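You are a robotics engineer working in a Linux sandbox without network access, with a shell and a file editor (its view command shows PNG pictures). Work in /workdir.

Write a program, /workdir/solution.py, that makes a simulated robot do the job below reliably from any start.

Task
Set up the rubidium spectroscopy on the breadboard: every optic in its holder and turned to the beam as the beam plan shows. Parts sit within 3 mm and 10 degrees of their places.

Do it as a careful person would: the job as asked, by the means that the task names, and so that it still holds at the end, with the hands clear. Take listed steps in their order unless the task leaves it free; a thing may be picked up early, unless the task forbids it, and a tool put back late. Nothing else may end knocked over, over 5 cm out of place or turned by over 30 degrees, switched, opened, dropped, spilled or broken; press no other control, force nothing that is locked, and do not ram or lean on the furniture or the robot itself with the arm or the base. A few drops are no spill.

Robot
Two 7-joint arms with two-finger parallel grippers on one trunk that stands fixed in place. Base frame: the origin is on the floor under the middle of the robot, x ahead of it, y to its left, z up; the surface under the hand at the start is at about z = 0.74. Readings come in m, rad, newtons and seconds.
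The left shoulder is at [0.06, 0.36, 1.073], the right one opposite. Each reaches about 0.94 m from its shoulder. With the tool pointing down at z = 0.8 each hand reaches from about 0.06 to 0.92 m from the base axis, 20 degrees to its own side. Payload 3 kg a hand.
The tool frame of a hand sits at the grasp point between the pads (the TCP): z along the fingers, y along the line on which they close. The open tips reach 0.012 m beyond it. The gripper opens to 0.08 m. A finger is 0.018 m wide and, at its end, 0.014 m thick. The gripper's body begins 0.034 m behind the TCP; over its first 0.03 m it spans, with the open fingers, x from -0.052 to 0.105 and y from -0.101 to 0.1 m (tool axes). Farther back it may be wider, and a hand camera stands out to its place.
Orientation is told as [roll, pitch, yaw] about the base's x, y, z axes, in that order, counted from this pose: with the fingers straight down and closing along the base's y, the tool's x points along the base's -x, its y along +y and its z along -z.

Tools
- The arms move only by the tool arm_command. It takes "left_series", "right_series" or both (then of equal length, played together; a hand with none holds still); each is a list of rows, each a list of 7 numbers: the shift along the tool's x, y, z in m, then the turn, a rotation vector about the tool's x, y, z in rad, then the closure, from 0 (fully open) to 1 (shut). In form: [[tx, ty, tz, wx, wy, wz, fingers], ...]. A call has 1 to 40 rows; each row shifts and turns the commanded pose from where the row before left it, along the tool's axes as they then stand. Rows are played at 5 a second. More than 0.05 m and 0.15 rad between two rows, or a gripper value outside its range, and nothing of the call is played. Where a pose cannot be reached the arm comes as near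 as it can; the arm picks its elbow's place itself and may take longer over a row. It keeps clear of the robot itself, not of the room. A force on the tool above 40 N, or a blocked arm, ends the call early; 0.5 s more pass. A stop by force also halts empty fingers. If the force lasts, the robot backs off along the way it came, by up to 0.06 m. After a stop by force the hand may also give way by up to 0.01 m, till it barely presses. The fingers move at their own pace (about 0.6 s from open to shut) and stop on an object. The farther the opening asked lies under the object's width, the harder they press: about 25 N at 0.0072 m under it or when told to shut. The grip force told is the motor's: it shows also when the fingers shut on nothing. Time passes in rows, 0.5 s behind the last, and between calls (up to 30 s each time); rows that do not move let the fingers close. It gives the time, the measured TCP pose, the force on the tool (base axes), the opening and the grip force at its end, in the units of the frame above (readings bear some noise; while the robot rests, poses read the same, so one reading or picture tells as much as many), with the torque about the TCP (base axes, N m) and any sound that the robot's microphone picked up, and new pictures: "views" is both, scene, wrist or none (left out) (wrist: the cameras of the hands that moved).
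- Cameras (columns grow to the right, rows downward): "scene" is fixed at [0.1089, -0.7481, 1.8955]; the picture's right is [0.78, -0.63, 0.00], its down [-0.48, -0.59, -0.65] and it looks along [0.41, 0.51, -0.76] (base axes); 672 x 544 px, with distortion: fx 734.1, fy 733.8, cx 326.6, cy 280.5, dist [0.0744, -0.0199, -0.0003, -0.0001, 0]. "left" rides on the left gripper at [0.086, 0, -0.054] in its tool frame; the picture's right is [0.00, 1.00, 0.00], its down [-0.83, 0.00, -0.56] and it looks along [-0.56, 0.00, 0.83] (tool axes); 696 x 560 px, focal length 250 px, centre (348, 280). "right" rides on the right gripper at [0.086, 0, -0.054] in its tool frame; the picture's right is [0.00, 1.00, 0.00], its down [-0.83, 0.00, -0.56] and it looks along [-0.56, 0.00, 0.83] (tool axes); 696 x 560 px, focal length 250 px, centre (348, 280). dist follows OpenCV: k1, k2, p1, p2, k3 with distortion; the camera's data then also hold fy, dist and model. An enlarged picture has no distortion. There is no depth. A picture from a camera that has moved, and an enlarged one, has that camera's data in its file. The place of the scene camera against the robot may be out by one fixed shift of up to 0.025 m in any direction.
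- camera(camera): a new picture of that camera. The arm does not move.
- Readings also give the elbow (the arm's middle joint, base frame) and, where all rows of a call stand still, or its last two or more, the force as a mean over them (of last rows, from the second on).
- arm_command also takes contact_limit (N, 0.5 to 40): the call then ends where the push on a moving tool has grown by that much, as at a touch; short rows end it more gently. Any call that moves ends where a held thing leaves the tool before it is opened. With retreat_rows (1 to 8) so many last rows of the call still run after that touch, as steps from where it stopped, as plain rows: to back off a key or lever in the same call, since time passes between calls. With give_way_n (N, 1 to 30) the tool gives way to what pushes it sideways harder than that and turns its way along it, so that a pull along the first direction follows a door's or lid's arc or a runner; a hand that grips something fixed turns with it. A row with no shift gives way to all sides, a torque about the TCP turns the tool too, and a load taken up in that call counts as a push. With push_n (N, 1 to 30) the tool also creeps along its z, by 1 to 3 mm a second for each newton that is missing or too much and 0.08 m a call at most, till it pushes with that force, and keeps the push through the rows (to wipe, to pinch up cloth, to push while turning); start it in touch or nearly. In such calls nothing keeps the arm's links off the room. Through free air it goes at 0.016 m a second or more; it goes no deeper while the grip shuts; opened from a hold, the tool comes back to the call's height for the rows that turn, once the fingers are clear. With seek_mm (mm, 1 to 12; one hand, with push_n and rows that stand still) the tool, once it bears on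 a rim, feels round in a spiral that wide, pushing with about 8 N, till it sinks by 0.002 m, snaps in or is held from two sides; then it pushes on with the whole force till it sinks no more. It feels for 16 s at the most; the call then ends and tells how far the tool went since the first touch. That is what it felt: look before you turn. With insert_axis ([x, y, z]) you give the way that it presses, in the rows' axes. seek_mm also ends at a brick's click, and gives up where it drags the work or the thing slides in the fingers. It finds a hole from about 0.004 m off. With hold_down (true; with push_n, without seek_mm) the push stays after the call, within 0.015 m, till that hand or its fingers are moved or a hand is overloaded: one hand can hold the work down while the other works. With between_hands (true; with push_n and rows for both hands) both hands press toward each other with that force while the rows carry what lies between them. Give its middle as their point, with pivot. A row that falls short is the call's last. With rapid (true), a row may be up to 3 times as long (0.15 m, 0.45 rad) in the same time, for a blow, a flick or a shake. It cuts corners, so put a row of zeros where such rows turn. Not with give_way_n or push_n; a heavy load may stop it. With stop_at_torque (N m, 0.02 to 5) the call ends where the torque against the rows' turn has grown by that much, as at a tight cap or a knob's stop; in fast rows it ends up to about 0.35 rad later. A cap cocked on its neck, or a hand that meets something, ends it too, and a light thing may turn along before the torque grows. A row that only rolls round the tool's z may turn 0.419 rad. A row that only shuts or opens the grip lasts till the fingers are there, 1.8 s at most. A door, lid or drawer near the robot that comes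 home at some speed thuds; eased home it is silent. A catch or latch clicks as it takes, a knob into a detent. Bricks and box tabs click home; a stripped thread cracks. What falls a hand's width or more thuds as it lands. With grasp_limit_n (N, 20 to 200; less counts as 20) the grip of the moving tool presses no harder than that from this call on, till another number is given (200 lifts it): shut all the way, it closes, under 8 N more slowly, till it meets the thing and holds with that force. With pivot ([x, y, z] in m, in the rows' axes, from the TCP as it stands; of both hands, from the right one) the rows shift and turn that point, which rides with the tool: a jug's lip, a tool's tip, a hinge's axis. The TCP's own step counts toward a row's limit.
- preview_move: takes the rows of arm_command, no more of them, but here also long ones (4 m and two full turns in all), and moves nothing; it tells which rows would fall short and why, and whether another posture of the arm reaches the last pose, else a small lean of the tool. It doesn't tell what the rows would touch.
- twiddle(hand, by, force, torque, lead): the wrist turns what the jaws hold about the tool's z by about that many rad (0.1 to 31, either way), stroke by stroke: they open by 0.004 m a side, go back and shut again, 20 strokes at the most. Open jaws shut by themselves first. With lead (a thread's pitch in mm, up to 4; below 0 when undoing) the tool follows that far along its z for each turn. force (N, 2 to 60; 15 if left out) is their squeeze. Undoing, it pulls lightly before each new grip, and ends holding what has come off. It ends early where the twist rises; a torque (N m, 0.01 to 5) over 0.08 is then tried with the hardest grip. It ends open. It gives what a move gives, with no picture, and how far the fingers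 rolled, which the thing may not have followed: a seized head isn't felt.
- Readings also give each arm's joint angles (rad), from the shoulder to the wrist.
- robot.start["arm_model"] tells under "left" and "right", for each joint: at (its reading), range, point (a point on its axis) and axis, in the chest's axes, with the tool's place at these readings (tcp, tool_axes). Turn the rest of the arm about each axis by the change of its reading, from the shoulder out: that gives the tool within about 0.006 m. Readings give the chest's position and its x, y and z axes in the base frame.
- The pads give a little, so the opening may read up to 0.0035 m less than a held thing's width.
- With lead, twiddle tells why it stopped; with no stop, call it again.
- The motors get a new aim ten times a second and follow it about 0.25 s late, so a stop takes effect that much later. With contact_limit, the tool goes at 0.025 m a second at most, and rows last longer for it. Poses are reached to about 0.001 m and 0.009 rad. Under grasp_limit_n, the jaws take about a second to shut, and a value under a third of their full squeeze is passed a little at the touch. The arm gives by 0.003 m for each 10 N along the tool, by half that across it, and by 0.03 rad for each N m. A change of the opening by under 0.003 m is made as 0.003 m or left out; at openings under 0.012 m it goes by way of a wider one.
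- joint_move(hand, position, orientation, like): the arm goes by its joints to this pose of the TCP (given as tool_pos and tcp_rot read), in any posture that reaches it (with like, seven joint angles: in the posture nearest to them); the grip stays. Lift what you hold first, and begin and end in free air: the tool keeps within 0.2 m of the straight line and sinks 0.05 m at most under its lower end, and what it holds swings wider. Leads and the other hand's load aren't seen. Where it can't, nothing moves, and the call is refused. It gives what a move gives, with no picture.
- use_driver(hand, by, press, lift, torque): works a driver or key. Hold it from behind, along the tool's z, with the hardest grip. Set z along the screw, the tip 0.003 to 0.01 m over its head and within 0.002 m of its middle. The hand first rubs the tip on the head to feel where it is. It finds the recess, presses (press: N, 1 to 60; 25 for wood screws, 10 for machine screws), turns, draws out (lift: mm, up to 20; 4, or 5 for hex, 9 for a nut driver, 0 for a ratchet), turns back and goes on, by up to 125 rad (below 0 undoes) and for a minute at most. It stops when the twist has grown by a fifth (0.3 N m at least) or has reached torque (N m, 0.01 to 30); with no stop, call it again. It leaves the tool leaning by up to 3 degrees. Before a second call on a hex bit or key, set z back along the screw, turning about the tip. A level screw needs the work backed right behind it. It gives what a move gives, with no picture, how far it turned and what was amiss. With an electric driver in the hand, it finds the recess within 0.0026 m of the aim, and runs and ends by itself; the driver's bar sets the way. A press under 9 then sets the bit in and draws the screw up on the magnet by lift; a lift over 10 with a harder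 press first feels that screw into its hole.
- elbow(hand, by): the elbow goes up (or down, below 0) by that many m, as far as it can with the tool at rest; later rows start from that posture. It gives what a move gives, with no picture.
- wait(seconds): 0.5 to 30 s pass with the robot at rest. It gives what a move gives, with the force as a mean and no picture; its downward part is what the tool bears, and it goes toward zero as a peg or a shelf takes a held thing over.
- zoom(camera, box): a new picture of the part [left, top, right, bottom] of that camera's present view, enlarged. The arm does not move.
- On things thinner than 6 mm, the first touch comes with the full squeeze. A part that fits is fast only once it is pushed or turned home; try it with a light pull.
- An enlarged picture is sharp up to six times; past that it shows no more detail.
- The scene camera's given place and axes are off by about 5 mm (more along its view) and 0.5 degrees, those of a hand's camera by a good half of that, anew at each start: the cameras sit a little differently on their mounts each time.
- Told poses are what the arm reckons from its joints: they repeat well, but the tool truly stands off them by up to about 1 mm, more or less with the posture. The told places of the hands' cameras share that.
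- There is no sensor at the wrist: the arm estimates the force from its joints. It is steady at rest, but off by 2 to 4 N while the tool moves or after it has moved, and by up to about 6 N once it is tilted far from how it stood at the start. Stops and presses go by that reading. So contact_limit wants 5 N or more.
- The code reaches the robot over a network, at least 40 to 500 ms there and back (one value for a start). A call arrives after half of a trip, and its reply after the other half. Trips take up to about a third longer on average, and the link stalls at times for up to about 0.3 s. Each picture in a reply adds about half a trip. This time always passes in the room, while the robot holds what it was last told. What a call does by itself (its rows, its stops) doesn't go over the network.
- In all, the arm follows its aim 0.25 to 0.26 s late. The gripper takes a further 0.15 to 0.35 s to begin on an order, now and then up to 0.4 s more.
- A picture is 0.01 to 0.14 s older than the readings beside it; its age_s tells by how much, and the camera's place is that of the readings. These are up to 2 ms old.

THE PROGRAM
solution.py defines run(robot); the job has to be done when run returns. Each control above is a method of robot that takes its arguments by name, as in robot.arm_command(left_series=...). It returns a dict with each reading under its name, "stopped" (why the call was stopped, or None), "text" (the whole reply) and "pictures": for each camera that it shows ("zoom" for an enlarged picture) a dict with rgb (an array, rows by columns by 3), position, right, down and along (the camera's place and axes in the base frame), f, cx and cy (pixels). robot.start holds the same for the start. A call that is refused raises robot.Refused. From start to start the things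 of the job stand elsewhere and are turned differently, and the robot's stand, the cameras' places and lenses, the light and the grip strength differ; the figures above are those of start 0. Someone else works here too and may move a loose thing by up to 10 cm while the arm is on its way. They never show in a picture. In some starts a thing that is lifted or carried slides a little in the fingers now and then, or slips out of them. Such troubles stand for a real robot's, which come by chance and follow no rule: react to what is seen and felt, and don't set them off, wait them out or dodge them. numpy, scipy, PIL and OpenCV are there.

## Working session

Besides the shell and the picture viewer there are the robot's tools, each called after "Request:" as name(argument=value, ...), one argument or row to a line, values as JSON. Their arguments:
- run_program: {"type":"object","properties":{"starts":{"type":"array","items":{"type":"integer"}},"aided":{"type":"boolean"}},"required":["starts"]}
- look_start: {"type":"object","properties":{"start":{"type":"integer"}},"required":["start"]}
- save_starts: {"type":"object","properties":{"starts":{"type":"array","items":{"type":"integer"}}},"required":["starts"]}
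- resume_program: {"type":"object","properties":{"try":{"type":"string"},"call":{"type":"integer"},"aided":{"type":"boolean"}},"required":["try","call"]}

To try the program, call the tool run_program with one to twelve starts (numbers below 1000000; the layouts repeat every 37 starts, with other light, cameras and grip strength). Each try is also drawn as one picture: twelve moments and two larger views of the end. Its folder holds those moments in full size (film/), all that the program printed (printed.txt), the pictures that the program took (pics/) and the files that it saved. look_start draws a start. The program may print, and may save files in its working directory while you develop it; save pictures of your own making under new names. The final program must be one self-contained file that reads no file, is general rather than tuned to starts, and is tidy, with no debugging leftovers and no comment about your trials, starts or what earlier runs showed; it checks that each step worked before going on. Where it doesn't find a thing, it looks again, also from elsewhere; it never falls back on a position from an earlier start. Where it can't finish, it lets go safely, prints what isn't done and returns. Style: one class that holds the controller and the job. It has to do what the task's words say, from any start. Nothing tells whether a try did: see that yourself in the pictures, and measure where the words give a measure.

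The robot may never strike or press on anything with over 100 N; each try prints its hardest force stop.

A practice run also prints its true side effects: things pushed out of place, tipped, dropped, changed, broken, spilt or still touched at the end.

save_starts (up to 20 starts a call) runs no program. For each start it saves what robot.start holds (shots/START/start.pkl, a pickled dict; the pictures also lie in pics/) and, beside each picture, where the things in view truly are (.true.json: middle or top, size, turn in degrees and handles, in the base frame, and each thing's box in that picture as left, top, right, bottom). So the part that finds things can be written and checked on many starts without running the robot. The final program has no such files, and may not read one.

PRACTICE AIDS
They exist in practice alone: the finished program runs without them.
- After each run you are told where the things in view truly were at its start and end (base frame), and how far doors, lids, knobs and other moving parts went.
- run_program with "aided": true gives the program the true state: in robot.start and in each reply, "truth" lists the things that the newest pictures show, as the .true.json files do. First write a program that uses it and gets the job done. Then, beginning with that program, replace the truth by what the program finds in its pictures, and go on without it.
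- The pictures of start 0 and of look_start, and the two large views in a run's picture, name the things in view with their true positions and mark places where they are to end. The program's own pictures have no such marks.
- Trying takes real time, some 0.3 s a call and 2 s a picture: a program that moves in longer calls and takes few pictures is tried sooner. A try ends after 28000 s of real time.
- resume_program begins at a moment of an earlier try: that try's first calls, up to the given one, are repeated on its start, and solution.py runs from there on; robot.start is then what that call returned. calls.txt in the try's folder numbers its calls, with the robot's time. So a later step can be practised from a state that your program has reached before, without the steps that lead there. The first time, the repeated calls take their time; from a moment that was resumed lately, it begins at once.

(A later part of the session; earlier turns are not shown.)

```bash
cd /workdir && cat src/a_geometry.py src/b_models.py
```

```text
"""Sets up the rubidium spectroscopy on the breadboard.

The hand cameras find the board, the stands, the cards and the fourteen optics by matching solid models to the
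pictures. Each optic is then measured from close by, taken with a grasp that clears its neighbours, measured again in
the fingers, lowered into its holder and checked. Lengths are in metres unless a table says millimetres.
"""
from functools import lru_cache
from itertools import product
from types import SimpleNamespace as Record

import cv2
import numpy as np
from scipy.ndimage import maximum_filter
from scipy.optimize import least_squares, linear_sum_assignment
from scipy.spatial import ConvexHull
from scipy.spatial.transform import Rotation

MM = 0.001
X, Y, Z = np.eye(3)


# ---------------------------------------------------------------- poses and solids

def length(vectors):
    return np.linalg.norm(vectors, axis=-1)


def unit(vectors):
    return vectors / np.maximum(length(vectors), 1e-12)[..., None]


def turn(vectors):
    """Rotation matrices from rotation vectors."""
    vectors = np.asarray(vectors, float)
    return Rotation.from_rotvec(vectors.reshape(-1, 3)).as_matrix().reshape(*vectors.shape, 3)


def turn_of(matrices):
    return Rotation.from_matrix(matrices.reshape(-1, 3, 3)).as_rotvec().reshape(matrices.shape[:-1])


def about(axis, degrees):
    return turn(np.radians(degrees)[..., None] * axis)


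def swing(start, end):
    """The least rotation that takes one direction to another."""
    axis = np.cross(start, end)
    if length(axis) < 1e-6:
        axis = np.cross(start, [0.36, 0.48, 0.8])
    return turn(unit(axis) * np.arctan2(length(np.cross(start, end)), start @ end))


def frame(position=(0, 0, 0), axes=np.eye(3)):
    position = np.asarray(position, float)
    pose = np.zeros(np.broadcast_shapes(position.shape[:-1], axes.shape[:-2]) + (4, 4))
    pose[..., :3, :3], pose[..., :3, 3], pose[..., 3, 3] = axes, position, 1
    return pose


def place(pose):
    return pose[..., :3, 3]


def axes_of(pose):
    return pose[..., :3, :3]


def inverse(pose):
    back = np.swapaxes(axes_of(pose), -1, -2)
    return frame(-(back @ place(pose)[..., None])[..., 0], back)


def carry(pose, points):
    """Points moved by a pose, or by each of several poses."""
    shift = place(pose) if pose.ndim == 2 or np.ndim(points) == 1 else place(pose)[..., None, :]
    return points @ np.swapaxes(axes_of(pose), -1, -2) + shift


def nudged(pose, change, pivot):
    """A pose shifted by change[:3] and turned by change[3:] about a pivot."""
    return frame(pivot + change[..., :3], turn(change[..., 3:])) @ frame(-pivot) @ pose


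def evenly(weights, count):
    """Indices spread over a list in proportion to its weights."""
    total = np.cumsum(weights + 1e-15)
    return np.searchsorted(total, (np.arange(count) + 0.5) / count * total[-1])


def solid(corners, tone):
    """A convex solid, from its corners in millimetres, with samples of its edges and of its skin."""
    hull = ConvexHull(np.asarray(corners, float) * MM)
    corners, normals = hull.points, hull.equations[:, :3]
    edges = []
    for face, triangle in enumerate(hull.simplices):
        for side, other in enumerate(hull.neighbors[face]):
            if other > face and normals[face] @ normals[other] < 0.9999:
                a, b = corners[np.delete(triangle, side)]
                count = int(np.clip(np.ceil(length(b - a) / 0.003), 1, 40))
                rest = [*unit(b - a), *normals[face], *normals[other], length(b - a) / count]
                edges += [[*(a + (b - a) * (step + 0.5) / count), *rest] for step in range(count)]
    triangles = corners[hull.simplices]
    count = int(np.clip(hull.area / 0.003 ** 2, 12, 1000))
    faces = evenly(length(np.cross(triangles[:, 1] - triangles[:, 0], triangles[:, 2] - triangles[:, 0])), count)
    blend = np.random.default_rng(0).dirichlet(np.ones(3), count)
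    skin = np.c_[np.einsum('ni,nij->nj', blend, triangles[faces]), normals[faces], np.full(count, hull.area / count)]
    planes = hull.equations[np.unique(hull.equations.round(5) + 0.0, axis=0, return_index=True)[1]]
    return Record(corners=corners, planes=planes, edges=np.array(edges), skin=skin, volume=hull.volume, tone=tone)


def box(centre, size, tone, chamfer=0.0):
    signs = np.array(list(product((-1, 1), repeat=3)))
    halves = np.array(size) / 2 - chamfer * (1 - np.eye(3)[:3 if chamfer else 1])
    return solid(np.concatenate([signs * half for half in halves]) + centre, tone)


def rod(centre, axis, diameter, span, tone, sides=24):
    angles = (np.arange(sides) + 0.5) * 2 * np.pi / sides
    rim = (np.outer(np.cos(angles), np.roll(axis, 1)) + np.outer(np.sin(angles), np.roll(axis, 2))) * diameter / 2
    return solid(np.concatenate([rim + axis * span / 2, rim - axis * span / 2]) + centre, tone)


def shape(*solids):
    """Several solids as one rigid body; centre is that of its mass, head that of its first solid."""
    most = max(len(s.planes) for s in solids)
    corners = np.concatenate([s.corners for s in solids])
    centre = np.average([s.corners.mean(0) for s in solids], 0, [s.volume for s in solids])
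    return Record(solids=solids, corners=corners, centre=centre, head=solids[0].corners.mean(0),
                  radius=length(corners - centre).max(),
                  planes=np.array([np.resize(s.planes, (most, 4)) for s in solids]),
                  tones=np.array([s.tone for s in solids]),
                  edges=np.concatenate([s.edges for s in solids]),
                  edge_owner=np.concatenate([np.full(len(s.edges), k) for k, s in enumerate(solids)]),
                  skin=np.concatenate([s.skin for s in solids]),
                  skin_owner=np.concatenate([np.full(len(s.skin), k) for k, s in enumerate(solids)]))


def hidden(body, points, owners, eye):
    """Which points of a body are hidden from the eye by its other solids."""
    start = body.planes[..., :3] @ points.T + body.planes[..., 3:]
    end = (body.planes[..., :3] @ eye + body.planes[..., 3])[..., None]
    with np.errstate(divide='ignore', invalid='ignore'):
        at = start / (start - end)
    enter = np.where(start > 0, np.where(end > 0, 1, at), 0).max(1)
    leave = np.where((start <= 0) & (end > 0), at, 1).min(1)
    blocked = (leave - enter > 2e-3) & (body.tones != 'glass')[:, None]
    blocked[owners, np.arange(len(points))] = False
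    return blocked.any(0)


def outline(body, eye, most=300):
    """The visible edges of a body: points, the directions across them, and which of them are silhouettes."""
    edges = body.edges
    ray = eye - edges[:, :3]
    first, second = (ray * edges[:, 6:9]).sum(1) > 0, (ray * edges[:, 9:12]).sum(1) > 0
    rim = first != second
    crease = first & second & ((edges[:, 6:9] * edges[:, 9:12]).sum(1) < 0.8)
    keep = np.flatnonzero(rim | crease)
    if len(keep) > 1:
        keep = keep[np.unique(evenly(edges[keep, 12] * length(np.cross(edges[keep, 3:6], unit(ray[keep]))), most))]
    keep = keep[~hidden(body, edges[keep, :3], body.edge_owner[keep], eye)]
    across = unit(np.cross(edges[keep, 3:6], ray[keep]))
    across *= np.sign((across * (edges[keep, 6:9] + edges[keep, 9:12])).sum(1))[:, None]
    return edges[keep, :3], across, rim[keep]


# ---------------------------------------------------------------- the things on the bench (millimetres)

POST = rod((0, 0, 19), Z, 12.6, 38, 'steel')


def ring(tone, diameter, *more):
    return shape(rod((0, 0, 57), Y, diameter, 12, tone, 32), rod((0, 0, 57), Y, 24, 12.6, 'steel'), POST, *more)


def cradle(x, y, axis_height, floor):
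    """The two forks and end stops that carry the cell."""
    solids = []
    for side in (-1, 1):
        for shift, size, top in (((0, 27), (34, 8), -12.5), ((-15, 27), (4, 8), -0.5), ((15, 27), (4, 8), -0.5),
                                 ((0, 37.5), (16, 3), -6.5)):
            height = axis_height + top - floor
            solids.append(box((x + shift[0], y + side * shift[1], floor + height / 2), (*size, height), 'silver'))
    return solids


# An optic's frame: origin under its post, z up, its front towards -y. The cell lies along x.
SHAPES = {
    'collimator': shape(box((0, 0, 55), (30, 14, 34), 'red', 1.8), rod((0, -17.4, 57), Y, 16, 20.8, 'brass'),
                        rod((0, 12.4, 57), Y, 7.5, 10.8, 'steel', 8), POST),
    'iris': ring('silver', 38, rod((0, 0, 57), Y, 9, 13, 'black', 12), rod((0, 0, 80), Z, 3.5, 8, 'steel', 8)),
    'mirror': shape(box((0, 3.9, 57), (38, 10, 38), 'black', 1.8), box((0, -5.7, 57), (36, 6.6, 36), 'black', 1.3),
                    rod((0, -9.4, 57), Y, 29, 1, 'steel'),
                    *[rod((-s, 20.4, 57 + s), Y, 12.5, 7.4, 'steel', 10) for s in (-12, 12)],
                    *[rod((-s, 13, 57 + s), Y, 5, 8, 'brass', 8) for s in (-12, 12)], POST),
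    'dump': shape(rod((0, 4, 57.3), Y, 22, 24, 'grey'), rod((0, -10, 57.3), Y, 21.6, 3.6, 'steel'),
                  *[rod((0, y, 57.3), Y, 27, 2, 'grey') for y in (1, 6, 11)],
                  box((0, 0, 43), (12, 12, 10), 'grey'), POST),
    'blue waveplate': ring('blue', 37.4),
    'yellow waveplate': ring('yellow', 37.4),
    'lens': ring('green', 37.6),
    'cube': shape(box((0, 0, 42), (34, 34, 8), 'teal', 1.8), box((0, 0, 56.3), (20, 20, 20.6), 'glass'),
                  solid([[s + t, s - t, z] for s in (-9.6, 9.6) for t in (-1, 1) for z in (66.2, 66.8)], 'black'),
                  POST),
    'cell': shape(*[rod((x, 0, 0), X, 25, 14.4, 'copper') for x in (-27.2, 27.2)],
                  rod((0, 0, 0), X, 24.6, 40, 'glass')),
    'filter': shape(box((0, 0, 56), (36, 10, 36), 'purple', 1.8), box((0, 0, 56), (24, 10.6, 24), 'black'), POST),
    'photodiode': shape(box((0, 4, 58.3), (32, 24, 40.6), 'orange', 2.8), rod((0, -12.2, 57), Y, 22, 8.6, 'steel'),
                        rod((0, 6, 84), Z, 9.4, 11, 'steel', 12), POST),
}
TWO_WAYS = ('iris', 'blue waveplate', 'yellow waveplate', 'lens', 'cube', 'cell', 'filter')

# The beam plan in the leaflet's order: optic, place on the board (x away from the robot, y left), turn in degrees.
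PLAN = (('collimator', 95, 0, 180), ('iris', 95, 115, 0), ('mirror', 95, 185, -45), ('dump', 55, 65, -90),
        ('mirror', 0, 185, 45), ('blue waveplate', 0, 125, 0), ('cube', 0, 65, 90), ('cell', 0, -8, 90),
        ('yellow waveplate', 0, -80, 0), ('filter', 0, -130, 0), ('mirror', 0, -185, 180),
        ('mirror', -78, 65, 45), ('lens', -78, -20, 0), ('photodiode', -78, -105, 180))
BEAM_LINES = (((95, 0), (95, 185)), ((95, 185), (0, 185)), ((0, 185), (0, -185)),
              ((55, 65), (-78, 65)), ((-78, 65), (-78, -105)))
HOLES = np.array([[(i - 4.5) * 25, (j - 8.5) * 25, 0] for i in range(10) for j in range(18)
                  if not (i in (0, 9) and j in (0, 17))]) * MM

TABLE_TOP, BOARD_TOP = 0.740, 0.753
TABLE = shape(box((145, 0, -23), (700, 1220, 20), 'table'))
BOARD = shape(box((0, 0, -6.5), (260, 450, 13), 'board'), *cradle(0, -8, 63, 0),
              *[rod((x, y, z / 2), Z, diameter, z, 'black', 16) for kind, x, y, _ in PLAN if kind != 'cell'
                for diameter, z in ((25, 30), (31, 5))])
SOCKETS = {1: [*product((-114, -38, 38), (-36, 36)), (114, 36)], -1: [*product((-114, -38, 38), (-36, 36))]}
STANDS = {side: shape(box((0, 0, 5.5), (290, 132, 11), 'white'), *(cradle(110, 0, 31, 11) if side < 0 else ()),
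                      *[rod((x, y, 21), Z, 22, 20, 'silver', 16) for x, y in SOCKETS[side]]) for side in SOCKETS}
SEATS = {'holder': shape(rod((0, 0, 9), Z, 25, 30, 'black'), rod((0, 0, -3.5), Z, 31, 5, 'black')),
         'socket': shape(rod((0, 0, 10), Z, 22, 20, 'silver')),
         'cradle': shape(*cradle(0, 0, 0, -63))}
CARD = shape(solid([(x, y, z) for x, z in ((0, 0), (140, 265), (188, 0)) for y in (-210, 210)], 'white'))

# Colours against the board's grey: log brightness, log red over green, log blue over green.
TONES = {'red': (-0.8, 0.87, 0.0), 'orange': (-0.6, 0.53, -0.55), 'copper': (-0.5, 0.38, -0.3),
         'brass': (-0.6, 0.18, -0.45), 'yellow': (-0.4, 0.14, -0.9), 'green': (-0.7, -0.64, -0.4),
         'teal': (-0.3, -0.62, 0.05), 'blue': (-0.5, -0.38, 0.66), 'purple': (-0.6, 0.34, 0.66),
         'black': (-1.35, -0.02, 0.08), 'grey': (-0.7, -0.02, 0.06), 'steel': (-0.7, -0.05, 0.12),
         'silver': (0.0, -0.03, 0.06), 'table': (-0.03, -0.21, 0.19), 'board': (0.1, 0.0, 0.0),
         'white': (0.35, -0.01, -0.02)}
```

```bash
cd /workdir && cat src/c_vision.py
```

```text
# ---------------------------------------------------------------- pictures

def project(view, points):
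    """Pixels and depths of base-frame points in a view."""
    local = (points - place(view.pose)) @ axes_of(view.pose)
    depth = np.maximum(local[..., 2], 1e-3)
    return local[..., :2] / depth[..., None] * view.f + view.centre, depth


def sample(image, pixels, border=0.0):
    flat = pixels.reshape(-1, 2).astype(np.float32)
    grid = np.resize(flat, (len(flat) // 1024 + 1, 1024, 2))
    values = cv2.remap(image, grid, None, cv2.INTER_LINEAR, borderValue=(border,) * 4)
    return values.reshape(-1, *image.shape[2:])[:len(flat)].reshape(pixels.shape[:-1] + image.shape[2:])


def blur(image, sigma):
    return cv2.GaussianBlur(image, (0, 0), sigma)


def paint(canvas, view, pose, solids, value):
    """Draws solids into a canvas of the view's size."""
    for one in solids:
        pixels, depth = project(view, carry(pose, one.corners))
        if depth.min() < 0.01:
            pixels, depth = project(view, carry(pose, np.r_[one.corners, one.edges[:, :3], one.skin[:, :3]]))
        if (depth >= 0.01).sum() > 2:
            cv2.fillConvexPoly(canvas, cv2.convexHull(pixels[depth >= 0.01].round().astype(np.int32)), value)


def develop(picture, mount, blockers):
    """A view from a picture; blockers are the poses and solids of the hand that hides some of it."""
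    left, _, right = np.linalg.svd(np.array([picture['right'], picture['down'], picture['along']]).T)
    told = frame(picture['position'], left @ right)
    rgb = picture['rgb'].astype(np.float32)
    view = Record(told=told, pose=told @ mount, f=picture['f'], centre=np.array([picture['cx'], picture['cy']]) - 0.5,
                  log=blur(np.log(rgb + 14), 0.9), shade=None)
    covered = np.zeros(rgb.shape[:2], np.uint8)
    for pose, solids in blockers:
        paint(covered, view, pose, solids, 1)
    view.open = 1 - cv2.dilate(covered, np.ones((int(view.f / 20),) * 2, np.uint8))
    return view


def shades(view):
    red, green, blue = cv2.split(view.log)
    return np.dstack([(red + green + blue) / 3, red - green, blue - green])


def likeness(shade, tone):
    """How well each pixel agrees with a colour, from 0 to 1."""
    bright, *chroma = TONES[tone]
    strength = np.hypot(*chroma)
    way = np.array(chroma) / strength if strength > 0.25 else np.array([-0.5, 0.87])
    spreads = {'steel': 0.6, 'black': 0.35, 'grey': 0.3, 'silver': 0.35}.get(tone, 0.55), \
        0.11 + 0.2 * strength, 0.06 + 0.1 * strength
    basis = np.array([[1, 0, 0], [0, *way], [0, -way[1], way[0]]]) / np.array(spreads)[:, None]
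    apart = cv2.transform(shade, np.c_[basis, -basis @ TONES[tone]])
    if tone == 'black':
        apart[..., 0] = np.maximum(apart[..., 0], 0)
    return np.exp(-0.5 * cv2.transform(apart * apart, np.ones((1, 3))))


def explain(view, fixtures):
    """Works out a view's colours and where it shows nothing but the bare table, board or stands."""
    label = np.zeros(view.open.shape, np.uint8)
    floors = ('table', 'board', 'white')
    for thing in fixtures:
        if thing.body is not CARD:
            plate = thing.body.solids[0]
            paint(label, view, thing.pose, [plate], 0)
            paint(label, view, thing.pose @ frame(Z * plate.corners[:, 2].max()) @ np.diag([1, 1, 0, 1]), [plate],
                  1 + floors.index(plate.tone))
    for thing in fixtures:
        paint(label, view, thing.pose, thing.body.solids[0 if thing.body is CARD else 1:], 0)
    view.bare = cv2.erode(view.open * (label > 0), np.ones((3, 3), np.uint8))
    apart = shades(view) - np.array([(0, 0, 0)] + [TONES[floor] for floor in floors], np.float32)[label]
    seen = apart[::4, ::4][view.bare[::4, ::4] > 0]
    light = np.median(seen, 0) if len(seen) > 20 else np.median(apart[::4, ::4], (0, 1))
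    view.shade = shades(view) - light
    apart -= light
    small, local = apart[::4, ::4], np.zeros_like(apart[::4, ::4])
    for _ in range(3):
        weight = view.bare[::4, ::4] / (1 + (((small - local) / np.float32([0.25, 0.06, 0.07])) ** 2).sum(2)) ** 2
        for floor in (1, 2, 3):
            own = (label[::4, ::4] == floor)
            share = (weight * own).astype(np.float32)
            sigma = view.f / 50
            local[own] = (blur(small * share[..., None], sigma) / (blur(share, sigma) + 0.003)[..., None])[own]
    apart -= np.repeat(np.repeat(local, 4, 0), 4, 1)[:len(label), :label.shape[1]]
    apart /= np.float32([0.28, 0.06, 0.07])
    view.plain = np.exp(-0.5 * cv2.transform(apart * apart, np.ones((1, 3))))


def evidence(view, kind, others):
    """Maps of how far each pixel speaks for each of an optic's colours, with the other optics masked out."""
    free = view.bare.copy()
    for other in others:
        paint(free, view, other.pose, other.body.solids, 0)
    free = cv2.erode(free, np.ones((2, 2), np.uint8)).astype(np.float32)
    maps = []
    for tone in palette(kind):
        like = likeness(view.shade, tone)
        maps.append(free * (like - view.plain) / (like + view.plain + 0.1))
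    return Record(pose=view.pose, f=view.f, centre=view.centre, log=view.log, open=view.open, free=free,
                  maps=np.array(maps))


def shows(view, point, margin=0.015):
    """Is a point in the picture, with some room round it, and not behind the hand?"""
    pixels, depth = project(view, point + margin * np.r_[[[0, 0, 0]], axes_of(view.pose).T[:2], -axes_of(view.pose).T[:2]])
    return depth[0] > 0.03 and sample(view.open, pixels).sum() >= 4


def best_views(views, point, most=6):
    near = [view for view in views if shows(view, point)]
    return sorted(near, key=lambda view: length(place(view.pose) - point) / view.f)[:most]


# ---------------------------------------------------------------- matching models to pictures

SIGHTS = unit(np.array([[np.cos(2.4 * k), np.sin(2.4 * k), np.tan(np.arcsin((k + 0.5) / 100 - 1))] for k in range(200)]))


def palette(kind):
    return sorted(set(SHAPES[kind].tones) - {'glass'})


@lru_cache(None)
def aspects(kind):
    """An optic's visible skin and outline as seen along each of SIGHTS."""
    body, table = SHAPES[kind], []
    skin, owner = (rows[body.tones[body.skin_owner] != 'glass'] for rows in (body.skin, body.skin_owner))
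    for sight in SIGHTS:
        eye = body.centre + 0.25 * sight
        area = skin[:, 6] * np.maximum((skin[:, 3:6] * unit(eye - skin[:, :3])).sum(1), 0)
        front = area > 0
        area[front] *= ~hidden(body, skin[front, :3], owner[front], eye)
        spots = evenly(area, 60)
        points, across, rim = outline(body, eye, 200)
        edges = evenly(rim + 0.3, 60)
        table.append((skin[spots, :3], np.searchsorted(palette(kind), body.tones[owner[spots]]), area.sum(),
                      points[edges], across[edges]))
    spots, tones, area, points, across = map(np.array, zip(*table))
    return Record(spots=spots, tones=tones, area=area / area.mean(), points=points, across=across)


@lru_cache(None)
def resting_ways(kind):
    """The poses, other than upright, in which an optic can lie on a flat top, with its head over the origin."""
    body = SHAPES[kind]
    hull = ConvexHull(body.corners)
    gaps = -(hull.equations[:, :3] @ body.centre + hull.equations[:, 3])
    feet = body.centre + hull.equations[:, :3] * gaps[:, None]
    stable = np.flatnonzero((feet @ hull.equations[:, :3].T + hull.equations[:, 3]).max(1) < 1e-5)
    downs, ways = [] if kind == 'cell' else [-Z], []
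    for face in stable[np.argsort(gaps[stable])]:
        down = hull.equations[face, :3]
        twins = [down, down * (-1, -1, 1)] if kind in TWO_WAYS else [down]
        if all(twin @ other < 0.85 for twin in twins for other in downs):
            downs.append(down)
            ways.append(frame(Z * (gaps[face] - down @ (body.head - body.centre)), swing(down, -Z)) @ frame(-body.head))
    return np.array(ways[:1 if kind == 'cell' else 6])


def rate(kind, poses, clues, reach):
    """How well an optic in each of the poses agrees with the colours and edges of the pictures."""
    seen, total, weight = aspects(kind), np.zeros(len(poses)), 0.0
    for clue in clues:
        eye = carry(inverse(poses), place(clue.pose)) - SHAPES[kind].centre
        sight = (eye @ SIGHTS.T).argmax(1)
        size = np.array(clue.free.shape[::-1])
        column, row = np.moveaxis(project(clue, carry(poses, seen.spots[sight]))[0].round().astype(int).clip(0, size - 1), -1, 0)
        inside = (row > 0) & (column > 0) & (row < size[1] - 1) & (column < size[0] - 1)
        colour = (clue.maps[seen.tones[sight], row, column] * inside).mean(1) * np.sqrt(seen.area[sight])
        inner, outer = (project(clue, carry(poses, seen.points[sight] + side * reach * seen.across[sight]))[0]
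                        for side in (-1, 1))
        step = ((sample(clue.log, inner) - sample(clue.log, outer)) ** 2).sum(2)
        free = sample(clue.free, inner) * sample(clue.open, outer)
        edge = (free * (step / (step + 0.08) - 0.3)).mean(1) / 0.7
        sharpness = min(clue.f / length(eye).mean(), 1500.0)
        total = total + sharpness * (colour + edge) / 2
        weight = weight + sharpness * (0.3 + 0.7 * free.mean(1))
    return total / (weight + 500)


def edges_near(view, pixels, normals, spread):
    """How far the picture's edges lie from the pixels along their normals, and how sure that is."""
    reach = int(np.ceil(2.5 * np.median(spread))) + 2
    steps = np.arange(-reach, reach + 1.0)
    profile = sample(view.log, pixels[:, None] + normals[:, None] * steps[:, None], np.nan)
    slope = np.nan_to_num(length(profile[:, 2:] - profile[:, :-2]))
    before, here, after = slope[:, :-2], slope[:, 1:-1], slope[:, 2:]
    peak = (here > before) & (here >= after)
    at = steps[2:-2] + peak * 0.5 * (before - after) / np.minimum(before - 2 * here + after, -1e-6)
    weight = peak * here ** 2 / (here ** 2 + 0.15 ** 2) * np.exp(-0.5 * (at / spread[:, None]) ** 2)
    total = weight.sum(1)
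    return (weight * at).sum(1) / (total + 1e-9), total / (total + 0.3) * sample(view.open, pixels)


def refine(body, pose, views, slack, scales=(2, 2, 1.2, 1.2, 0.7, 0.7, 0.4, 0.4), axes=np.eye(3)):
    """Pulls a body's outline onto the edges in the views. Slack: how far it may shift and turn along the axes."""
    change, pivot, fitted, support = np.zeros(6), carry(pose, body.centre), pose, 0.0
    spring = np.kron(np.eye(2), axes) / np.array(slack)
    for scale in scales:
        stiffness = spring @ spring.T
        pull, trust = -stiffness @ change, []
        for view in views:
            points, across, rim = outline(body, carry(inverse(fitted), place(view.pose)))
            if not len(points):
                continue
            points, across = carry(fitted, points), across @ axes_of(fitted).T
            pixels, depth = project(view, points)
            stride = (project(view, points + across * 1e-4)[0] - pixels) / 1e-4
            offset, sure = edges_near(view, pixels, unit(stride), np.clip(scale * MM * view.f / depth, 0.8, 25))
            sure *= depth > 0.02
            trust.append(sure[sample(view.open, pixels) > 0])
            lever = np.c_[across, np.cross(points - pivot - change[:3], across)]
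            weight = sure * np.where(rim, 0.2, 0.1) / (scale * MM + depth / view.f) ** 2
            stiffness += lever.T @ (lever * weight[:, None])
            pull += lever.T @ (weight * offset / np.maximum(length(stride), 1))
        change += 1.3 * np.linalg.solve(stiffness, pull)
        fitted, trust = nudged(pose, change, pivot), np.concatenate([[0.0], *trust])
        support = trust.mean()
    return fitted, support


def grid_over(xs, ys, z):
    return np.stack(np.broadcast_arrays(xs[:, None], ys, z), -1)


def top_view(views, images, points, least=0.5):
    """The mean of the views' images at the given points."""
    total = count = 0.0
    for view, image in zip(views, images):
        pixels = project(view, points)[0]
        seen = sample(view.open, pixels)
        total, count = total + sample(image, pixels) * seen, count + seen
    return (total / (count + least)).astype(np.float32)


def best_match(picture, points, stencil, turns):
    """The place and turn at which a stencil (x, y and weight of each of its points) best matches a top view."""
    cell, found = length(points[1, 0] - points[0, 0]), []
    half = int(length(stencil[:, :2]).max() / cell) + 1
    for degrees in turns:
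        kernel = np.zeros((2 * half + 1,) * 2, np.float32)
        cells = (stencil[:, :2] @ about(Z, degrees)[:2, :2].T / cell).round().astype(int) + half
        np.add.at(kernel, tuple(cells.T), stencil[:, 2] / np.abs(stencil[:, 2]).sum())
        match = cv2.filter2D(picture, -1, kernel, borderType=cv2.BORDER_CONSTANT)
        found.append((match.max(), degrees, np.unravel_index(match.argmax(), match.shape)))
    score, degrees, index = max(found)
    return frame(points[index], about(Z, degrees)), score


def find_board(views):
    """The board's pose, from the red beam lines drawn on it."""
    points = grid_over(np.arange(0.25, 1.1, 0.002), np.arange(-0.6, 0.6, 0.002), BOARD_TOP)
    redness = [np.clip(view.log[..., 0] - view.log[..., 1:].max(2), 0, 0.4) for view in views]
    red = top_view(views, redness, points)
    lines = np.concatenate([np.linspace(a, b, int(length(np.subtract(a, b)))) for a, b in BEAM_LINES]) * MM
    return best_match(blur(red, 1.5) - blur(red, 5), points, np.c_[lines, np.ones(len(lines))], range(-20, 21))


def find_holes(view, board, reach):
    """The board's threaded holes that a view shows clearly, with their pixels; reach is in millimetres."""
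    pixels, depth = project(view, carry(board, HOLES))
    steep = np.abs(unit(carry(board, HOLES) - place(view.pose))[:, 2])
    clear = (sample(cv2.erode(view.open, np.ones((31, 31), np.uint8), borderValue=0), pixels) > 0)
    half, inner = 2 * reach + 16, 2 * reach
    steps = np.arange(-half, half + 1) * MM / 2
    circle = length(np.moveaxis(np.mgrid[-15:16, -15:16], 0, -1)).round() == 14
    grey, found = view.log.mean(2), []
    for hole in HOLES[clear & (view.f / depth * steep > 500)]:
        patch = sample(grey, project(view, carry(board, hole + grid_over(steps, steps, 0.0)))[0])
        dark = blur(patch, 6) - blur(patch, 2.4)
        i, j = np.add(np.unravel_index(dark[16:-16, 16:-16].argmax(), (2 * inner + 1,) * 2), 16)
        if max(abs(i - half), abs(j - half)) < inner and dark[i, j] > 0.08 \
                and patch[i - 15:i + 16, j - 15:j + 16][circle].std() < 0.11:
            fine = [0.5 * (a - c) / (a - 2 * b + c) for a, b, c in (dark[i - 1:i + 2, j], dark[i, j - 1:j + 2])]
            spot = hole + np.r_[np.add(fine, (i, j)) - half, 0] * MM / 2
            found.append([*hole, *project(view, carry(board, spot))[0]])
    return np.array(found).reshape(-1, 5)


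def calibrate(views, board):
    """Corrects the board's pose and the cameras' mounts until the holes agree in all views."""
    def unpack(values):
        mounts = {side: frame(six[:3], turn(six[3:])) for side, six in ((1, values[:6]), (-1, values[6:12]))}
        for view in views:
            view.pose = view.told @ mounts[view.side]
        return board @ frame([*values[12:14], 0], turn(Z * values[14])), mounts

    def misses(values):
        pose, rows = unpack(values)[0], []
        for view, holes in sightings:
            pixels, depth = project(view, carry(pose, holes[:, :3]))
            rows.append(((pixels - holes[:, 3:]) * depth[:, None] / view.f / MM).ravel())
        return np.concatenate(rows + [values[:12] / 0.008])

    values = np.zeros(15)
    for reach in (11, 7, 4):
        pose = unpack(values)[0]
        sightings = [(view, find_holes(view, pose, reach)) for view in views]
        values = least_squares(misses, values, loss='soft_l1', f_scale=0.3, x_scale=0.001).x
    agreeing = (length(misses(values)[:-12].reshape(-1, 2)) < 1).sum()
    return *unpack(values), agreeing


def outline_stencil(inside, outside):
    """A stencil that is positive in one rectangle and negative in the rest of another (x0, x1, y0, y1)."""
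    x, y = np.mgrid[outside[0]:outside[1]:0.002, outside[2]:outside[3]:0.002].reshape(2, -1)
    within = (x > inside[0]) & (x < inside[1]) & (y > inside[2]) & (y < inside[3])
    return np.c_[x, y, np.where(within, 1 / within.sum(), -1 / (~within).sum())]


def find_furniture(views, board):
    """The stands beside the board and the cards behind it."""
    table = Record(body=TABLE, pose=board)
    for view in views:
        explain(view, [table, Record(body=BOARD, pose=board)])
    whiteness = [np.clip((view.shade[..., 1] + 0.16) / 0.1, 0, 1) * np.clip(view.shade[..., 0] / 0.4 + 1, 0, 1)
                 for view in views]
    found = []
    for side in (1, -1):
        searches = ((STANDS[side], 0.011, (-0.3, 0.25), (0.23, 0.6), (-0.145, 0.145, -0.066, 0.066),
                     (-0.16, 0.16, -0.081, 0.081), range(-40, 41, 2)),
                    (CARD, 0.0, (0.14, 0.5), (-0.1, 0.6), (0, 0.03, -0.21, 0.21),
                     (-0.02, 0.03, -0.23, 0.23), range(-20, 21, 2)))
        for body, height, xs, ys, inside, outside, turns in searches:
            points = place(board) * (1, 1, 0) + grid_over(np.arange(*xs, 0.003), np.sort(side * np.arange(*ys, 0.003)),
                                                          TABLE_TOP + height)
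            pose, score = best_match(top_view(views, whiteness, points, 0.01), points,
                                     outline_stencil(inside, outside), turns)
            pose, _ = refine(body, frame(-Z * height) @ pose, views, (0.02, 0.02, 1e-4, 1e-3, 1e-3, 0.1),
                             (4, 4, 3, 3, 2, 2, 1, 1))
            found.append(Record(body=body, pose=pose, side=side, score=score))
    return found


def top_under(things, points, first_only=False):
    """The height of the highest solid under each point; with first_only, of the plates alone."""
    heights = np.full(len(points), TABLE_TOP)
    for thing in things:
        local = carry(inverse(thing.pose), points)
        for one in thing.body.solids[:1 if first_only else None]:
            low, high = one.corners.min(0), one.corners.max(0)
            over = ((local[:, :2] > low[:2]) & (local[:, :2] < high[:2])).all(1)
            heights[over] = np.maximum(heights[over], thing.pose[2, 3] + high[2])
    return heights


def peaks(score, count):
    found = np.argwhere((score == maximum_filter(score, 7)) & (score > 0.04))
    return found[np.argsort(-score[tuple(found.T)])[:count]]


def hot_spots(kind, clues, xs, ys, count):
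    """The places where the pictures show most of an optic's head, or of a post if the head has no colour."""
    tone = 'steel' if kind == 'iris' else SHAPES[kind].tones[0]
    images = [blur(np.maximum(clue.maps[palette(kind).index(tone)], 0), clue.f / 70) for clue in clues]
    levels = np.arange(0.752, 0.815, 0.012)
    volume = np.array([top_view(clues, images, grid_over(xs, ys, z), 1.0) for z in levels])
    spots = [(xs[i], ys[j], levels[volume[:, i, j].argmax()]) for i, j in peaks(volume.max(0), count)]
    if kind == 'iris':
        spots += [(xs[i], ys[j], 0.8) for i, j in peaks(np.sort(volume, 0)[1:4].mean(0), count)]
    return np.array(spots).reshape(-1, 3)


def improve(kind, pose, clues, spread, reach):
    """A random search for a better pose near the given one."""
    random, spread = np.random.default_rng(0), np.array(spread)
    for shrink in (1, 0.8, 0.6, 0.4):
        changes = random.normal(size=(120, 6)) * spread * shrink
        pivot = carry(pose, SHAPES[kind].centre)
        scores = rate(kind, nudged(pose, changes, pivot), clues, reach)
        pose = nudged(pose, changes[np.argsort(-scores)[:6]].mean(0), pivot)
    return pose


def unrolled(kind, pose):
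    """The pose itself; for the cell, whose roll means nothing, the pose with its z on top."""
    if kind != 'cell':
        return pose
    side = unit(np.cross(Z, pose[:3, 0]))
    return frame(place(pose), np.c_[pose[:3, 0], side, np.cross(pose[:3, 0], side)])


def settle(kind, pose, clues):
    """The best fit near a pose, as a sighting with its score."""
    upright = kind != 'cell' and pose[2, 2] > 0.995
    slack = (0.005, 0.005, 0.001, 0.01, 0.01, 0.3) if upright else (0.005, 0.005, 0.005, 0.2, 0.2, 0.3)
    pose = unrolled(kind, refine(SHAPES[kind], pose, clues, slack)[0])
    return Record(kind=kind, body=SHAPES[kind], pose=pose, score=rate(kind, pose[None], clues, 0.0013)[0])


def sunk_in(body, pose, things):
    """The share of a body's skin that lies well inside other things, or under the table."""
    points = carry(pose, body.skin[::3, :3])
    inside = points[:, 2] < TABLE_TOP - 0.003
    for thing in things:
        if length(carry(thing.pose, thing.body.centre) - carry(pose, body.centre)) < body.radius + thing.body.radius:
            planes = thing.body.planes
            inside |= ((planes[..., :3] @ carry(inverse(thing.pose), points).T + planes[..., 3:]).max(1) < -0.002).any(0)
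    return inside.mean()


def guesses_at(kind, spot, clues, plates, seats, steps):
    """The likeliest poses of an optic with its head near a spot: standing, lying or in one of the seats."""
    body, groups, found = SHAPES[kind], [], []
    points = spot + grid_over(steps, steps, 0.0).reshape(-1, 3)
    points[:, 2] = top_under(plates, points, True)
    turns = frame(axes=about(Z, np.arange(0, 360, 20)))
    for height in np.unique(points[:, 2].round(4)):
        level = np.c_[points[:, :2], np.full(len(points), height)]
        if kind != 'cell' and spot[2] > 0.77:
            groups.append((frame(level)[:, None] @ turns @ frame(-body.head * (1, 1, 0)), (0.002, 0.002, 0, 0, 0, 0.15)))
    for seat in seats:
        if (seat.kind == 'cell') == (kind == 'cell') and length((place(seat.pose) - spot)[:2]) < 0.015 + length(body.head[:2]):
            groups.append((seat.pose @ turns, (0.0005, 0.0005, 0, 0, 0, 0.15)))
    if spot[2] < 0.795:
        groups += [(frame(points[::2])[:, None] @ turns @ way, (0.003, 0.003, 0.003, 0.12, 0.12, 0.15))
                   for way in resting_ways(kind)]
    for poses, spread in groups:
        poses = poses.reshape(-1, 4, 4)
        scores = rate(kind, poses, clues, 0.003)
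        apart = length(turn_of(axes_of(poses) @ axes_of(poses[scores.argmax()]).T)) > 1
        found += [Record(score=scores[index], pose=poses[index], spread=spread)
                  for index in (scores.argmax(), np.where(apart, scores, -1).argmax())]
    return found


def search(kind, spots, views, fixtures, others, seats):
    """The best sighting of an optic near any of the spots, or None. Spots may be a function of the clues."""
    body, plates = SHAPES[kind], [thing for thing in fixtures if thing.body is not CARD]
    clues = [evidence(view, kind, others) for view in views]
    best = Record(score=0.1, pose=None)
    spots, steps = spots(clues) if callable(spots) else spots, np.arange(-8, 9, 4) * MM
    for tries in (8, 4):
        guesses = [guess for spot in spots if best_views(clues, spot)
                   for guess in guesses_at(kind, spot, best_views(clues, spot, 5), plates, seats, steps)]
        guesses.sort(key=lambda guess: -guess.score)
        for guess in guesses[:tries]:
            near = best_views(clues, carry(guess.pose, body.head))
            if guess.score > 0.5 * guesses[0].score and near:
                sighting = settle(kind, improve(kind, guess.pose, near, guess.spread, 0.002), near)
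                sighting.score -= 2 * sunk_in(body, sighting.pose, [*fixtures, *others])
                best = max(best, sighting, key=lambda one: one.score)
        if best.pose is None:
            return None
        spots, steps = [carry(best.pose, body.head)], np.arange(-4, 5, 2) * MM
    return best
```

```bash
cd /workdir && cat src/d_grasp.py
```

```text
# ---------------------------------------------------------------- the hand, its grips and the arm

SIDES = {1: 'left', -1: 'right'}
DOWN = np.diag([-1.0, 1.0, -1.0])
FULL_GAP = 0.08
CLEAR_HEIGHT = 0.865
CAMERA = frame((0.086, 0, -0.054), np.array([Y, unit(np.array([-0.83, 0, -0.56])), unit(np.array([-0.56, 0, 0.83]))]).T)

# The hand in the tool's frame, in millimetres; the fingers are shut.
FINGERS = {side: [box((0, side * 7.25, 3), (18, 14.5, 18), 'hand'),
                  solid([(x, side * y, z) for x in (-10.5, 10.5)
                         for y, z in ((1, -6), (15.5, -6), (27, -24), (27, -34), (6, -34))], 'hand')] for side in SIDES}
PALM = box((0, 0, -42), (48, 208, 16), 'hand')
HAND = [box((0, 0, -98), (50, 212, 132), 'hand'), box((-40, 0, -61), (30, 38, 46), 'hand'),
        solid([(x, y, z) for y in (-21, 21) for x, z in ((93, -41), (114, -71), (68, -57), (90, -88))], 'hand'),
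        box((52, 0, -84), (56, 24, 34), 'hand'), rod((0, 0, -160), Z, 96, 90, 'hand', 12)]



def block_grips(middle, size, dislikes):
    """The grips across a block, along those of its axes for which a dislike is given."""
    return [(middle, (np.array(size) / 2 - 1) * (1 - axis), axis, size @ axis, None, dislike)
            for axis, dislike in zip((X, Y, Z), dislikes)]


# Grips: the middle and half size of the patch that the pads may touch, the closing axis, the width, the axis about
# which the grip may roll, and how little it is liked.
BY_POST = ((0, 0, 21), (0, 0, 16), X, 12.6, Z, 2.5)
RING_GRIPS = (((0, 0, 57), (0, 6, 0), X, 37.5, Y, 0), ((0, 0, 71), (9, 0, 3), Y, 12, None, 1), BY_POST)
GRIPS = {
    'iris': RING_GRIPS, 'blue waveplate': RING_GRIPS, 'yellow waveplate': RING_GRIPS, 'lens': RING_GRIPS,
    'mirror': (*block_grips((0, 3.9, 57), (38, 10, 38), (0, 99, 0.8)), ((0, -0.3, 57), (17, 0, 17), Y, 18.5, None, 2),
               BY_POST),
    'collimator': (*block_grips((0, 0, 55), (30, 14, 34), (0, 1.2, 1.2)), ((0, -18, 57), (0, 9, 0), X, 16, Y, 1.2),
                   ((0, -5, 57), (3, 0, 3), Y, 45.6, None, 1.2), BY_POST),
    'dump': (((0, 2, 57.3), (0, 12, 0), X, 23, Y, 0), ((0, 2, 57.3), (7, 0, 7), Y, 28, None, 0.8), BY_POST),
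    'cube': (*block_grips((0, 0, 42), (34, 34, 8), (0, 0)), *block_grips((0, 0, 57), (20, 20, 20), (1.8, 1.8)), BY_POST),
    'filter': (*block_grips((0, 0, 56), (36, 10, 36), (0, 1.4, 0.8)), BY_POST),
    'photodiode': (*block_grips((0, 4, 58.3), (32, 24, 40.6), (0, 0.8, 1.5)), BY_POST),
    'cell': (((0, 0, 0), (33, 0, 0), Y, 25, X, 0), ((0, 0, 0), (0, 8, 8), X, 69, None, 1.6)),
}
# Where the middle of the patch may lie in the tool's frame (x, z); the room beside each open finger, with its cost.
PAD_SPOTS = np.array([(side * x, 0, z) for x in (0, 3, 5, 7, 9, 12, 15, 19, 23, 27, 31) for side in (1, -1)[:1 + bool(x)]
                      for z in (-3, 0, 3, 6, 8, 10, 12, 14, 17, 20, 23, 26)], float)
FINGER_ROOMS = ((7.5, 0), (4, 0.4), (13, 0.3))


@lru_cache(None)
def approaches(kind):
    """All directions from which the hand can grip an optic, each with the tool's pose in the optic's frame."""
    found = []
    for middle, half, closing, width, rolling, dislike in GRIPS[kind]:
        angles = np.arange(-90, 90, 15) if rolling is Z else np.arange(-60, 61, 15)
        rolls = np.eye(3)[None] if rolling is None else about(rolling, angles)
        ahead = np.roll(closing, 1)
        plain = np.array([np.c_[np.cross(way * closing, ahead), way * closing, ahead] for way in (1, -1)])
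        for axes in (rolls[:, None, None] @ about(closing, np.arange(0, 360, 15))[:, None] @ plain).reshape(-1, 3, 3):
            found.append(Record(pose=frame(np.array(middle) * MM, axes), half=half, width=width * MM, dislike=dislike,
                                holds=None))
    return found


def with_holds(approach, body):
    """Lists the tool's poses, the openings and their costs for an approach: the less the pads touch, the dearer."""
    if approach.holds is None:
        axes = axes_of(approach.pose)
        patch = np.array(list(product(*(np.arange(0.5 - half, half) if half else [0] for half in approach.half))))
        x, _, z = np.moveaxis(patch @ axes + PAD_SPOTS[:, None], -1, 0)
        touch = np.clip(np.minimum(9 - np.abs(x), np.minimum(12 - z, z + 6)) / 4, 0, 1).sum(1)
        touch **= 1 / np.count_nonzero(approach.half)
        skin = carry(inverse(approach.pose), np.r_[body.skin[:, :3], body.edges[:, :3]])
        x, _, z = np.moveaxis(skin[np.abs(skin[:, 1]) > approach.width / 2 + 0.0022] / MM + PAD_SPOTS[:, None], -1, 0)
        fine = (touch > 4) & ~((np.abs(x) < 12) & (z < 13.5)).any(1)
        costs = approach.dislike + 0.12 * np.maximum(11 - touch, 0) + 0.025 * length(PAD_SPOTS - (0, 0, 3))
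        rooms = np.array([room for room in FINGER_ROOMS if approach.width + 2 * room[0] * MM <= FULL_GAP])
        approach.holds = np.repeat(approach.pose @ frame(-PAD_SPOTS[fine] * MM), len(rooms), 0)
        approach.gaps = np.tile(approach.width + 2 * rooms[:, 0] * MM, fine.sum())
        approach.costs = (costs[fine, None] + rooms[:, 1]).ravel()
    return approach


def lattice(one, spacing):
    """Points spread over the surface of a solid."""
    low, high = one.corners.min(0), one.corners.max(0)
    steps = [np.linspace(a, b, int(np.ceil((b - a) / spacing)) + 1) for a, b in zip(low, high)]
    points = np.stack(np.meshgrid(*steps), -1).reshape(-1, 3)
    depth = (points @ one.planes[:, :3].T + one.planes[:, 3]).max(1)
    return np.r_[one.corners, one.edges[::round(spacing / 0.003), :3], points[(depth < 1e-6) & (depth > -0.7 * spacing)]]


@lru_cache(None)
def hand_points():
    """Points on the hand, each with the side of the finger that it moves with (0 for none), in batches."""
    groups = [(lattice(one, 0.005), side) for side in SIDES for one in FINGERS[side]]
    groups += [(lattice(one, 0.009), 0) for one in HAND]
    points = np.concatenate([np.c_[group, np.tile((1, side), (len(group), 1))] for group, side in groups])
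    order = np.argsort(-points[:, 2] + 0.03 * np.random.default_rng(0).normal(size=len(points)))
    return [batch.T.astype(np.float32) for batch in np.split(points[order], [60, 200, 600, 1400])]


MAP_CORNER, MAP_SIZE = (0.1, -0.95), (1200, 1900)


def tops_of(thing, extra):
    """The heights of a thing's solids on the millimetre map, grown by a margin for safety."""
    patches, inward = [], inverse(thing.pose)
    for one in thing.body.solids:
        margin = extra + (0.009 if thing.body is CARD else 0.0023)
        corners = carry(thing.pose, one.corners)[:, :2] - MAP_CORNER
        low = np.clip((corners.min(0) - margin) / MM, 0, MAP_SIZE).astype(int)
        high = np.clip((corners.max(0) + margin) / MM + 1, 0, MAP_SIZE).astype(int)
        x, y = (MAP_CORNER[k] + (np.arange(low[k], high[k]) + 0.5) * MM for k in (0, 1))
        a, b, c, d = (one.planes @ inward).T[:, :, None, None]
        c = np.where(np.abs(c) < 1e-6, 1e-6, c)
        level = (margin * (1 - 0.5 * np.abs(c)) - a * x[:, None] - b * y - d) / c
        top, bottom = np.where(c > 0, level, np.inf).min(0), np.where(c < 0, level, -np.inf).max(0)
        patches.append((np.s_[low[0]:high[0], low[1]:high[1]], np.where(top > bottom, top, 0).astype(np.float32)))
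    return patches


def relief(things, extra=0.0, floor=TABLE_TOP + MM):
    """A map of the highest point over each square millimetre of the bench."""
    heights = np.full(MAP_SIZE, floor + extra / 2, np.float32)
    for thing in things:
        known = thing.__dict__.setdefault('tops', {})
        if extra not in known or known[extra][0] is not thing.pose:
            known[extra] = thing.pose, tops_of(thing, extra)
        for cells, top in known[extra][1]:
            np.maximum(heights[cells], top, out=heights[cells])
    return heights


def above(heights, points):
    """How far each point is above a relief."""
    row, column = (((points[..., k] - MAP_CORNER[k]) / MM).astype(np.int32) for k in (0, 1))
    return points[..., 2] - heights.take(row * MAP_SIZE[1] + column, mode='clip')


def hand_clear(heights, tools, gaps):
    """For each pose of the tool: can the hand come straight down to it?"""
    clear = np.ones(len(tools), bool)
    spread = np.reshape(gaps, (-1, 1)) / 2 * tools[:, :3, 1]
    moves = np.concatenate([tools[:, :3], spread[..., None]], 2).astype(np.float32)
    for batch in hand_points():
        if clear.any():
            clear[clear] = above(heights, np.swapaxes(moves[clear] @ batch, 1, 2)).min(1) > 0
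    return clear


def hand_costs(reliefs, tools, gaps, width):
    """What it costs to open and shut the fingers at each pose: nothing, a little if it is tight, or infinity."""
    costs = np.zeros(len(tools))
    for heights, openings, fine in ((reliefs.with_optic, gaps, np.inf), (reliefs.tight, 0 * gaps + width, np.inf),
                                    (reliefs.roomy, gaps, 0.6)):
        left = np.flatnonzero(np.isfinite(costs))
        costs[left[~hand_clear(heights, tools[left], openings[left])]] += fine
    return costs


def lean_of(axes):
    """The angle between the tool and straight down."""
    return np.arccos(np.clip(-axes[..., 2, 2], -1, 1))


def bearing(arm, tools):
    """Poses as position, lean vector and yaw; the yaw is counted so that the last joint stays in its range."""
    lean = unit(np.cross(-Z, tools[..., :3, 2])) * lean_of(axes_of(tools))[..., None]
    level = turn(-lean) @ axes_of(tools) @ DOWN
    out = place(tools) - arm.shoulder
    middle = np.arctan2(out[..., 1], out[..., 0]) - arm.side * np.pi / 4
    yaw = middle + (np.arctan2(level[..., 1, 0], level[..., 0, 0]) - middle + np.pi) % (2 * np.pi) - np.pi
    return np.concatenate([place(tools), lean, yaw[..., None]], -1)


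def tool_at(bearings):
    return frame(bearings[..., :3], turn(bearings[..., 3:6]) @ turn(bearings[..., 6:] * Z) @ DOWN)


def stretch(arm, tools):
    """Roughly how far the wrist is from the shoulder."""
    out = place(tools) - 0.207 * tools[..., :3, 2] - arm.shoulder
    along = (out * tools[..., :3, 2]).sum(-1)
    return np.hypot(np.sqrt(np.maximum((out ** 2).sum(-1) - along ** 2, 0)) - 0.088, along)


def chain(arm, joints):
    """The joints' points and axes and the tool's pose, for rows of joint angles."""
    pose, points, axes = np.tile(arm.chest, (len(joints), 1, 1)), [], []
    for point, axis, angles in zip(arm.points, arm.axes, (joints - arm.at).T):
        points.append(carry(pose, point))
        axes.append(axes_of(pose) @ axis)
        pose = pose @ frame(point, turn(angles[:, None] * axis)) @ frame(-point)
    return np.stack(points, 1), np.stack(axes, 1), pose @ arm.tool_at_start


def strain(arm, tools, heights):
    """How awkward each pose of the tool is for the arm; infinite if out of reach or if the arm would touch."""
    joints = np.tile(arm.at, (len(tools), 1))
    start, goal = bearing(arm, chain(arm, joints[:1])[2]), bearing(arm, tools)
    for share in np.minimum(np.arange(1, 15) / 7, 1):
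        aim = tool_at(start + (goal - start) * share)
        points, axes, tool = chain(arm, joints)
        miss = np.c_[place(aim) - place(tool), 0.3 * turn_of(axes_of(aim) @ np.swapaxes(axes_of(tool), 1, 2))]
        lever = np.concatenate([np.cross(axes, place(tool)[:, None] - points), 0.3 * axes], 2)
        damping = np.diag([3e-4, 3e-4, 3e-3, 3e-4, 3e-4, 3e-4, 3e-4])
        step = np.linalg.solve(lever @ np.swapaxes(lever, 1, 2) + damping, lever @ miss[..., None])[..., 0]
        joints = np.clip(joints + step.clip(-0.5, 0.5), *arm.limits.T)
    spare = np.minimum(joints - arm.limits[:, 0], arm.limits[:, 1] - joints).min(1)
    far = np.maximum(stretch(arm, tools) - 0.64, 0) / 0.07
    wrist, elbow, hinge = points[:, 5], points[:, 3], axes[:, 5]
    balls = [place(tool) - 0.24 * tool[:, :3, 2]]
    balls += [wrist + (elbow - wrist) * share + side * hinge for share in (0, 0.25, 0.5) for side in (-0.07, 0, 0.07)]
    steps = np.arange(-0.044, 0.045, 0.011)
    ball = grid_over(steps, steps, 0.0).reshape(-1, 3)
    ball[:, 2] = -np.sqrt(0.068 ** 2 - (ball ** 2).sum(1))
    clear = above(heights, np.stack(balls, 1)[:, :, None] + ball).min((1, 2)) > 0
    fine = (length(miss) < 0.0015) & (spare > 0.08) & (far < 1) & clear
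    return np.where(fine, 0.8 * far ** 2 + 2 * np.maximum(0.35 - spare, 0), np.inf)
```

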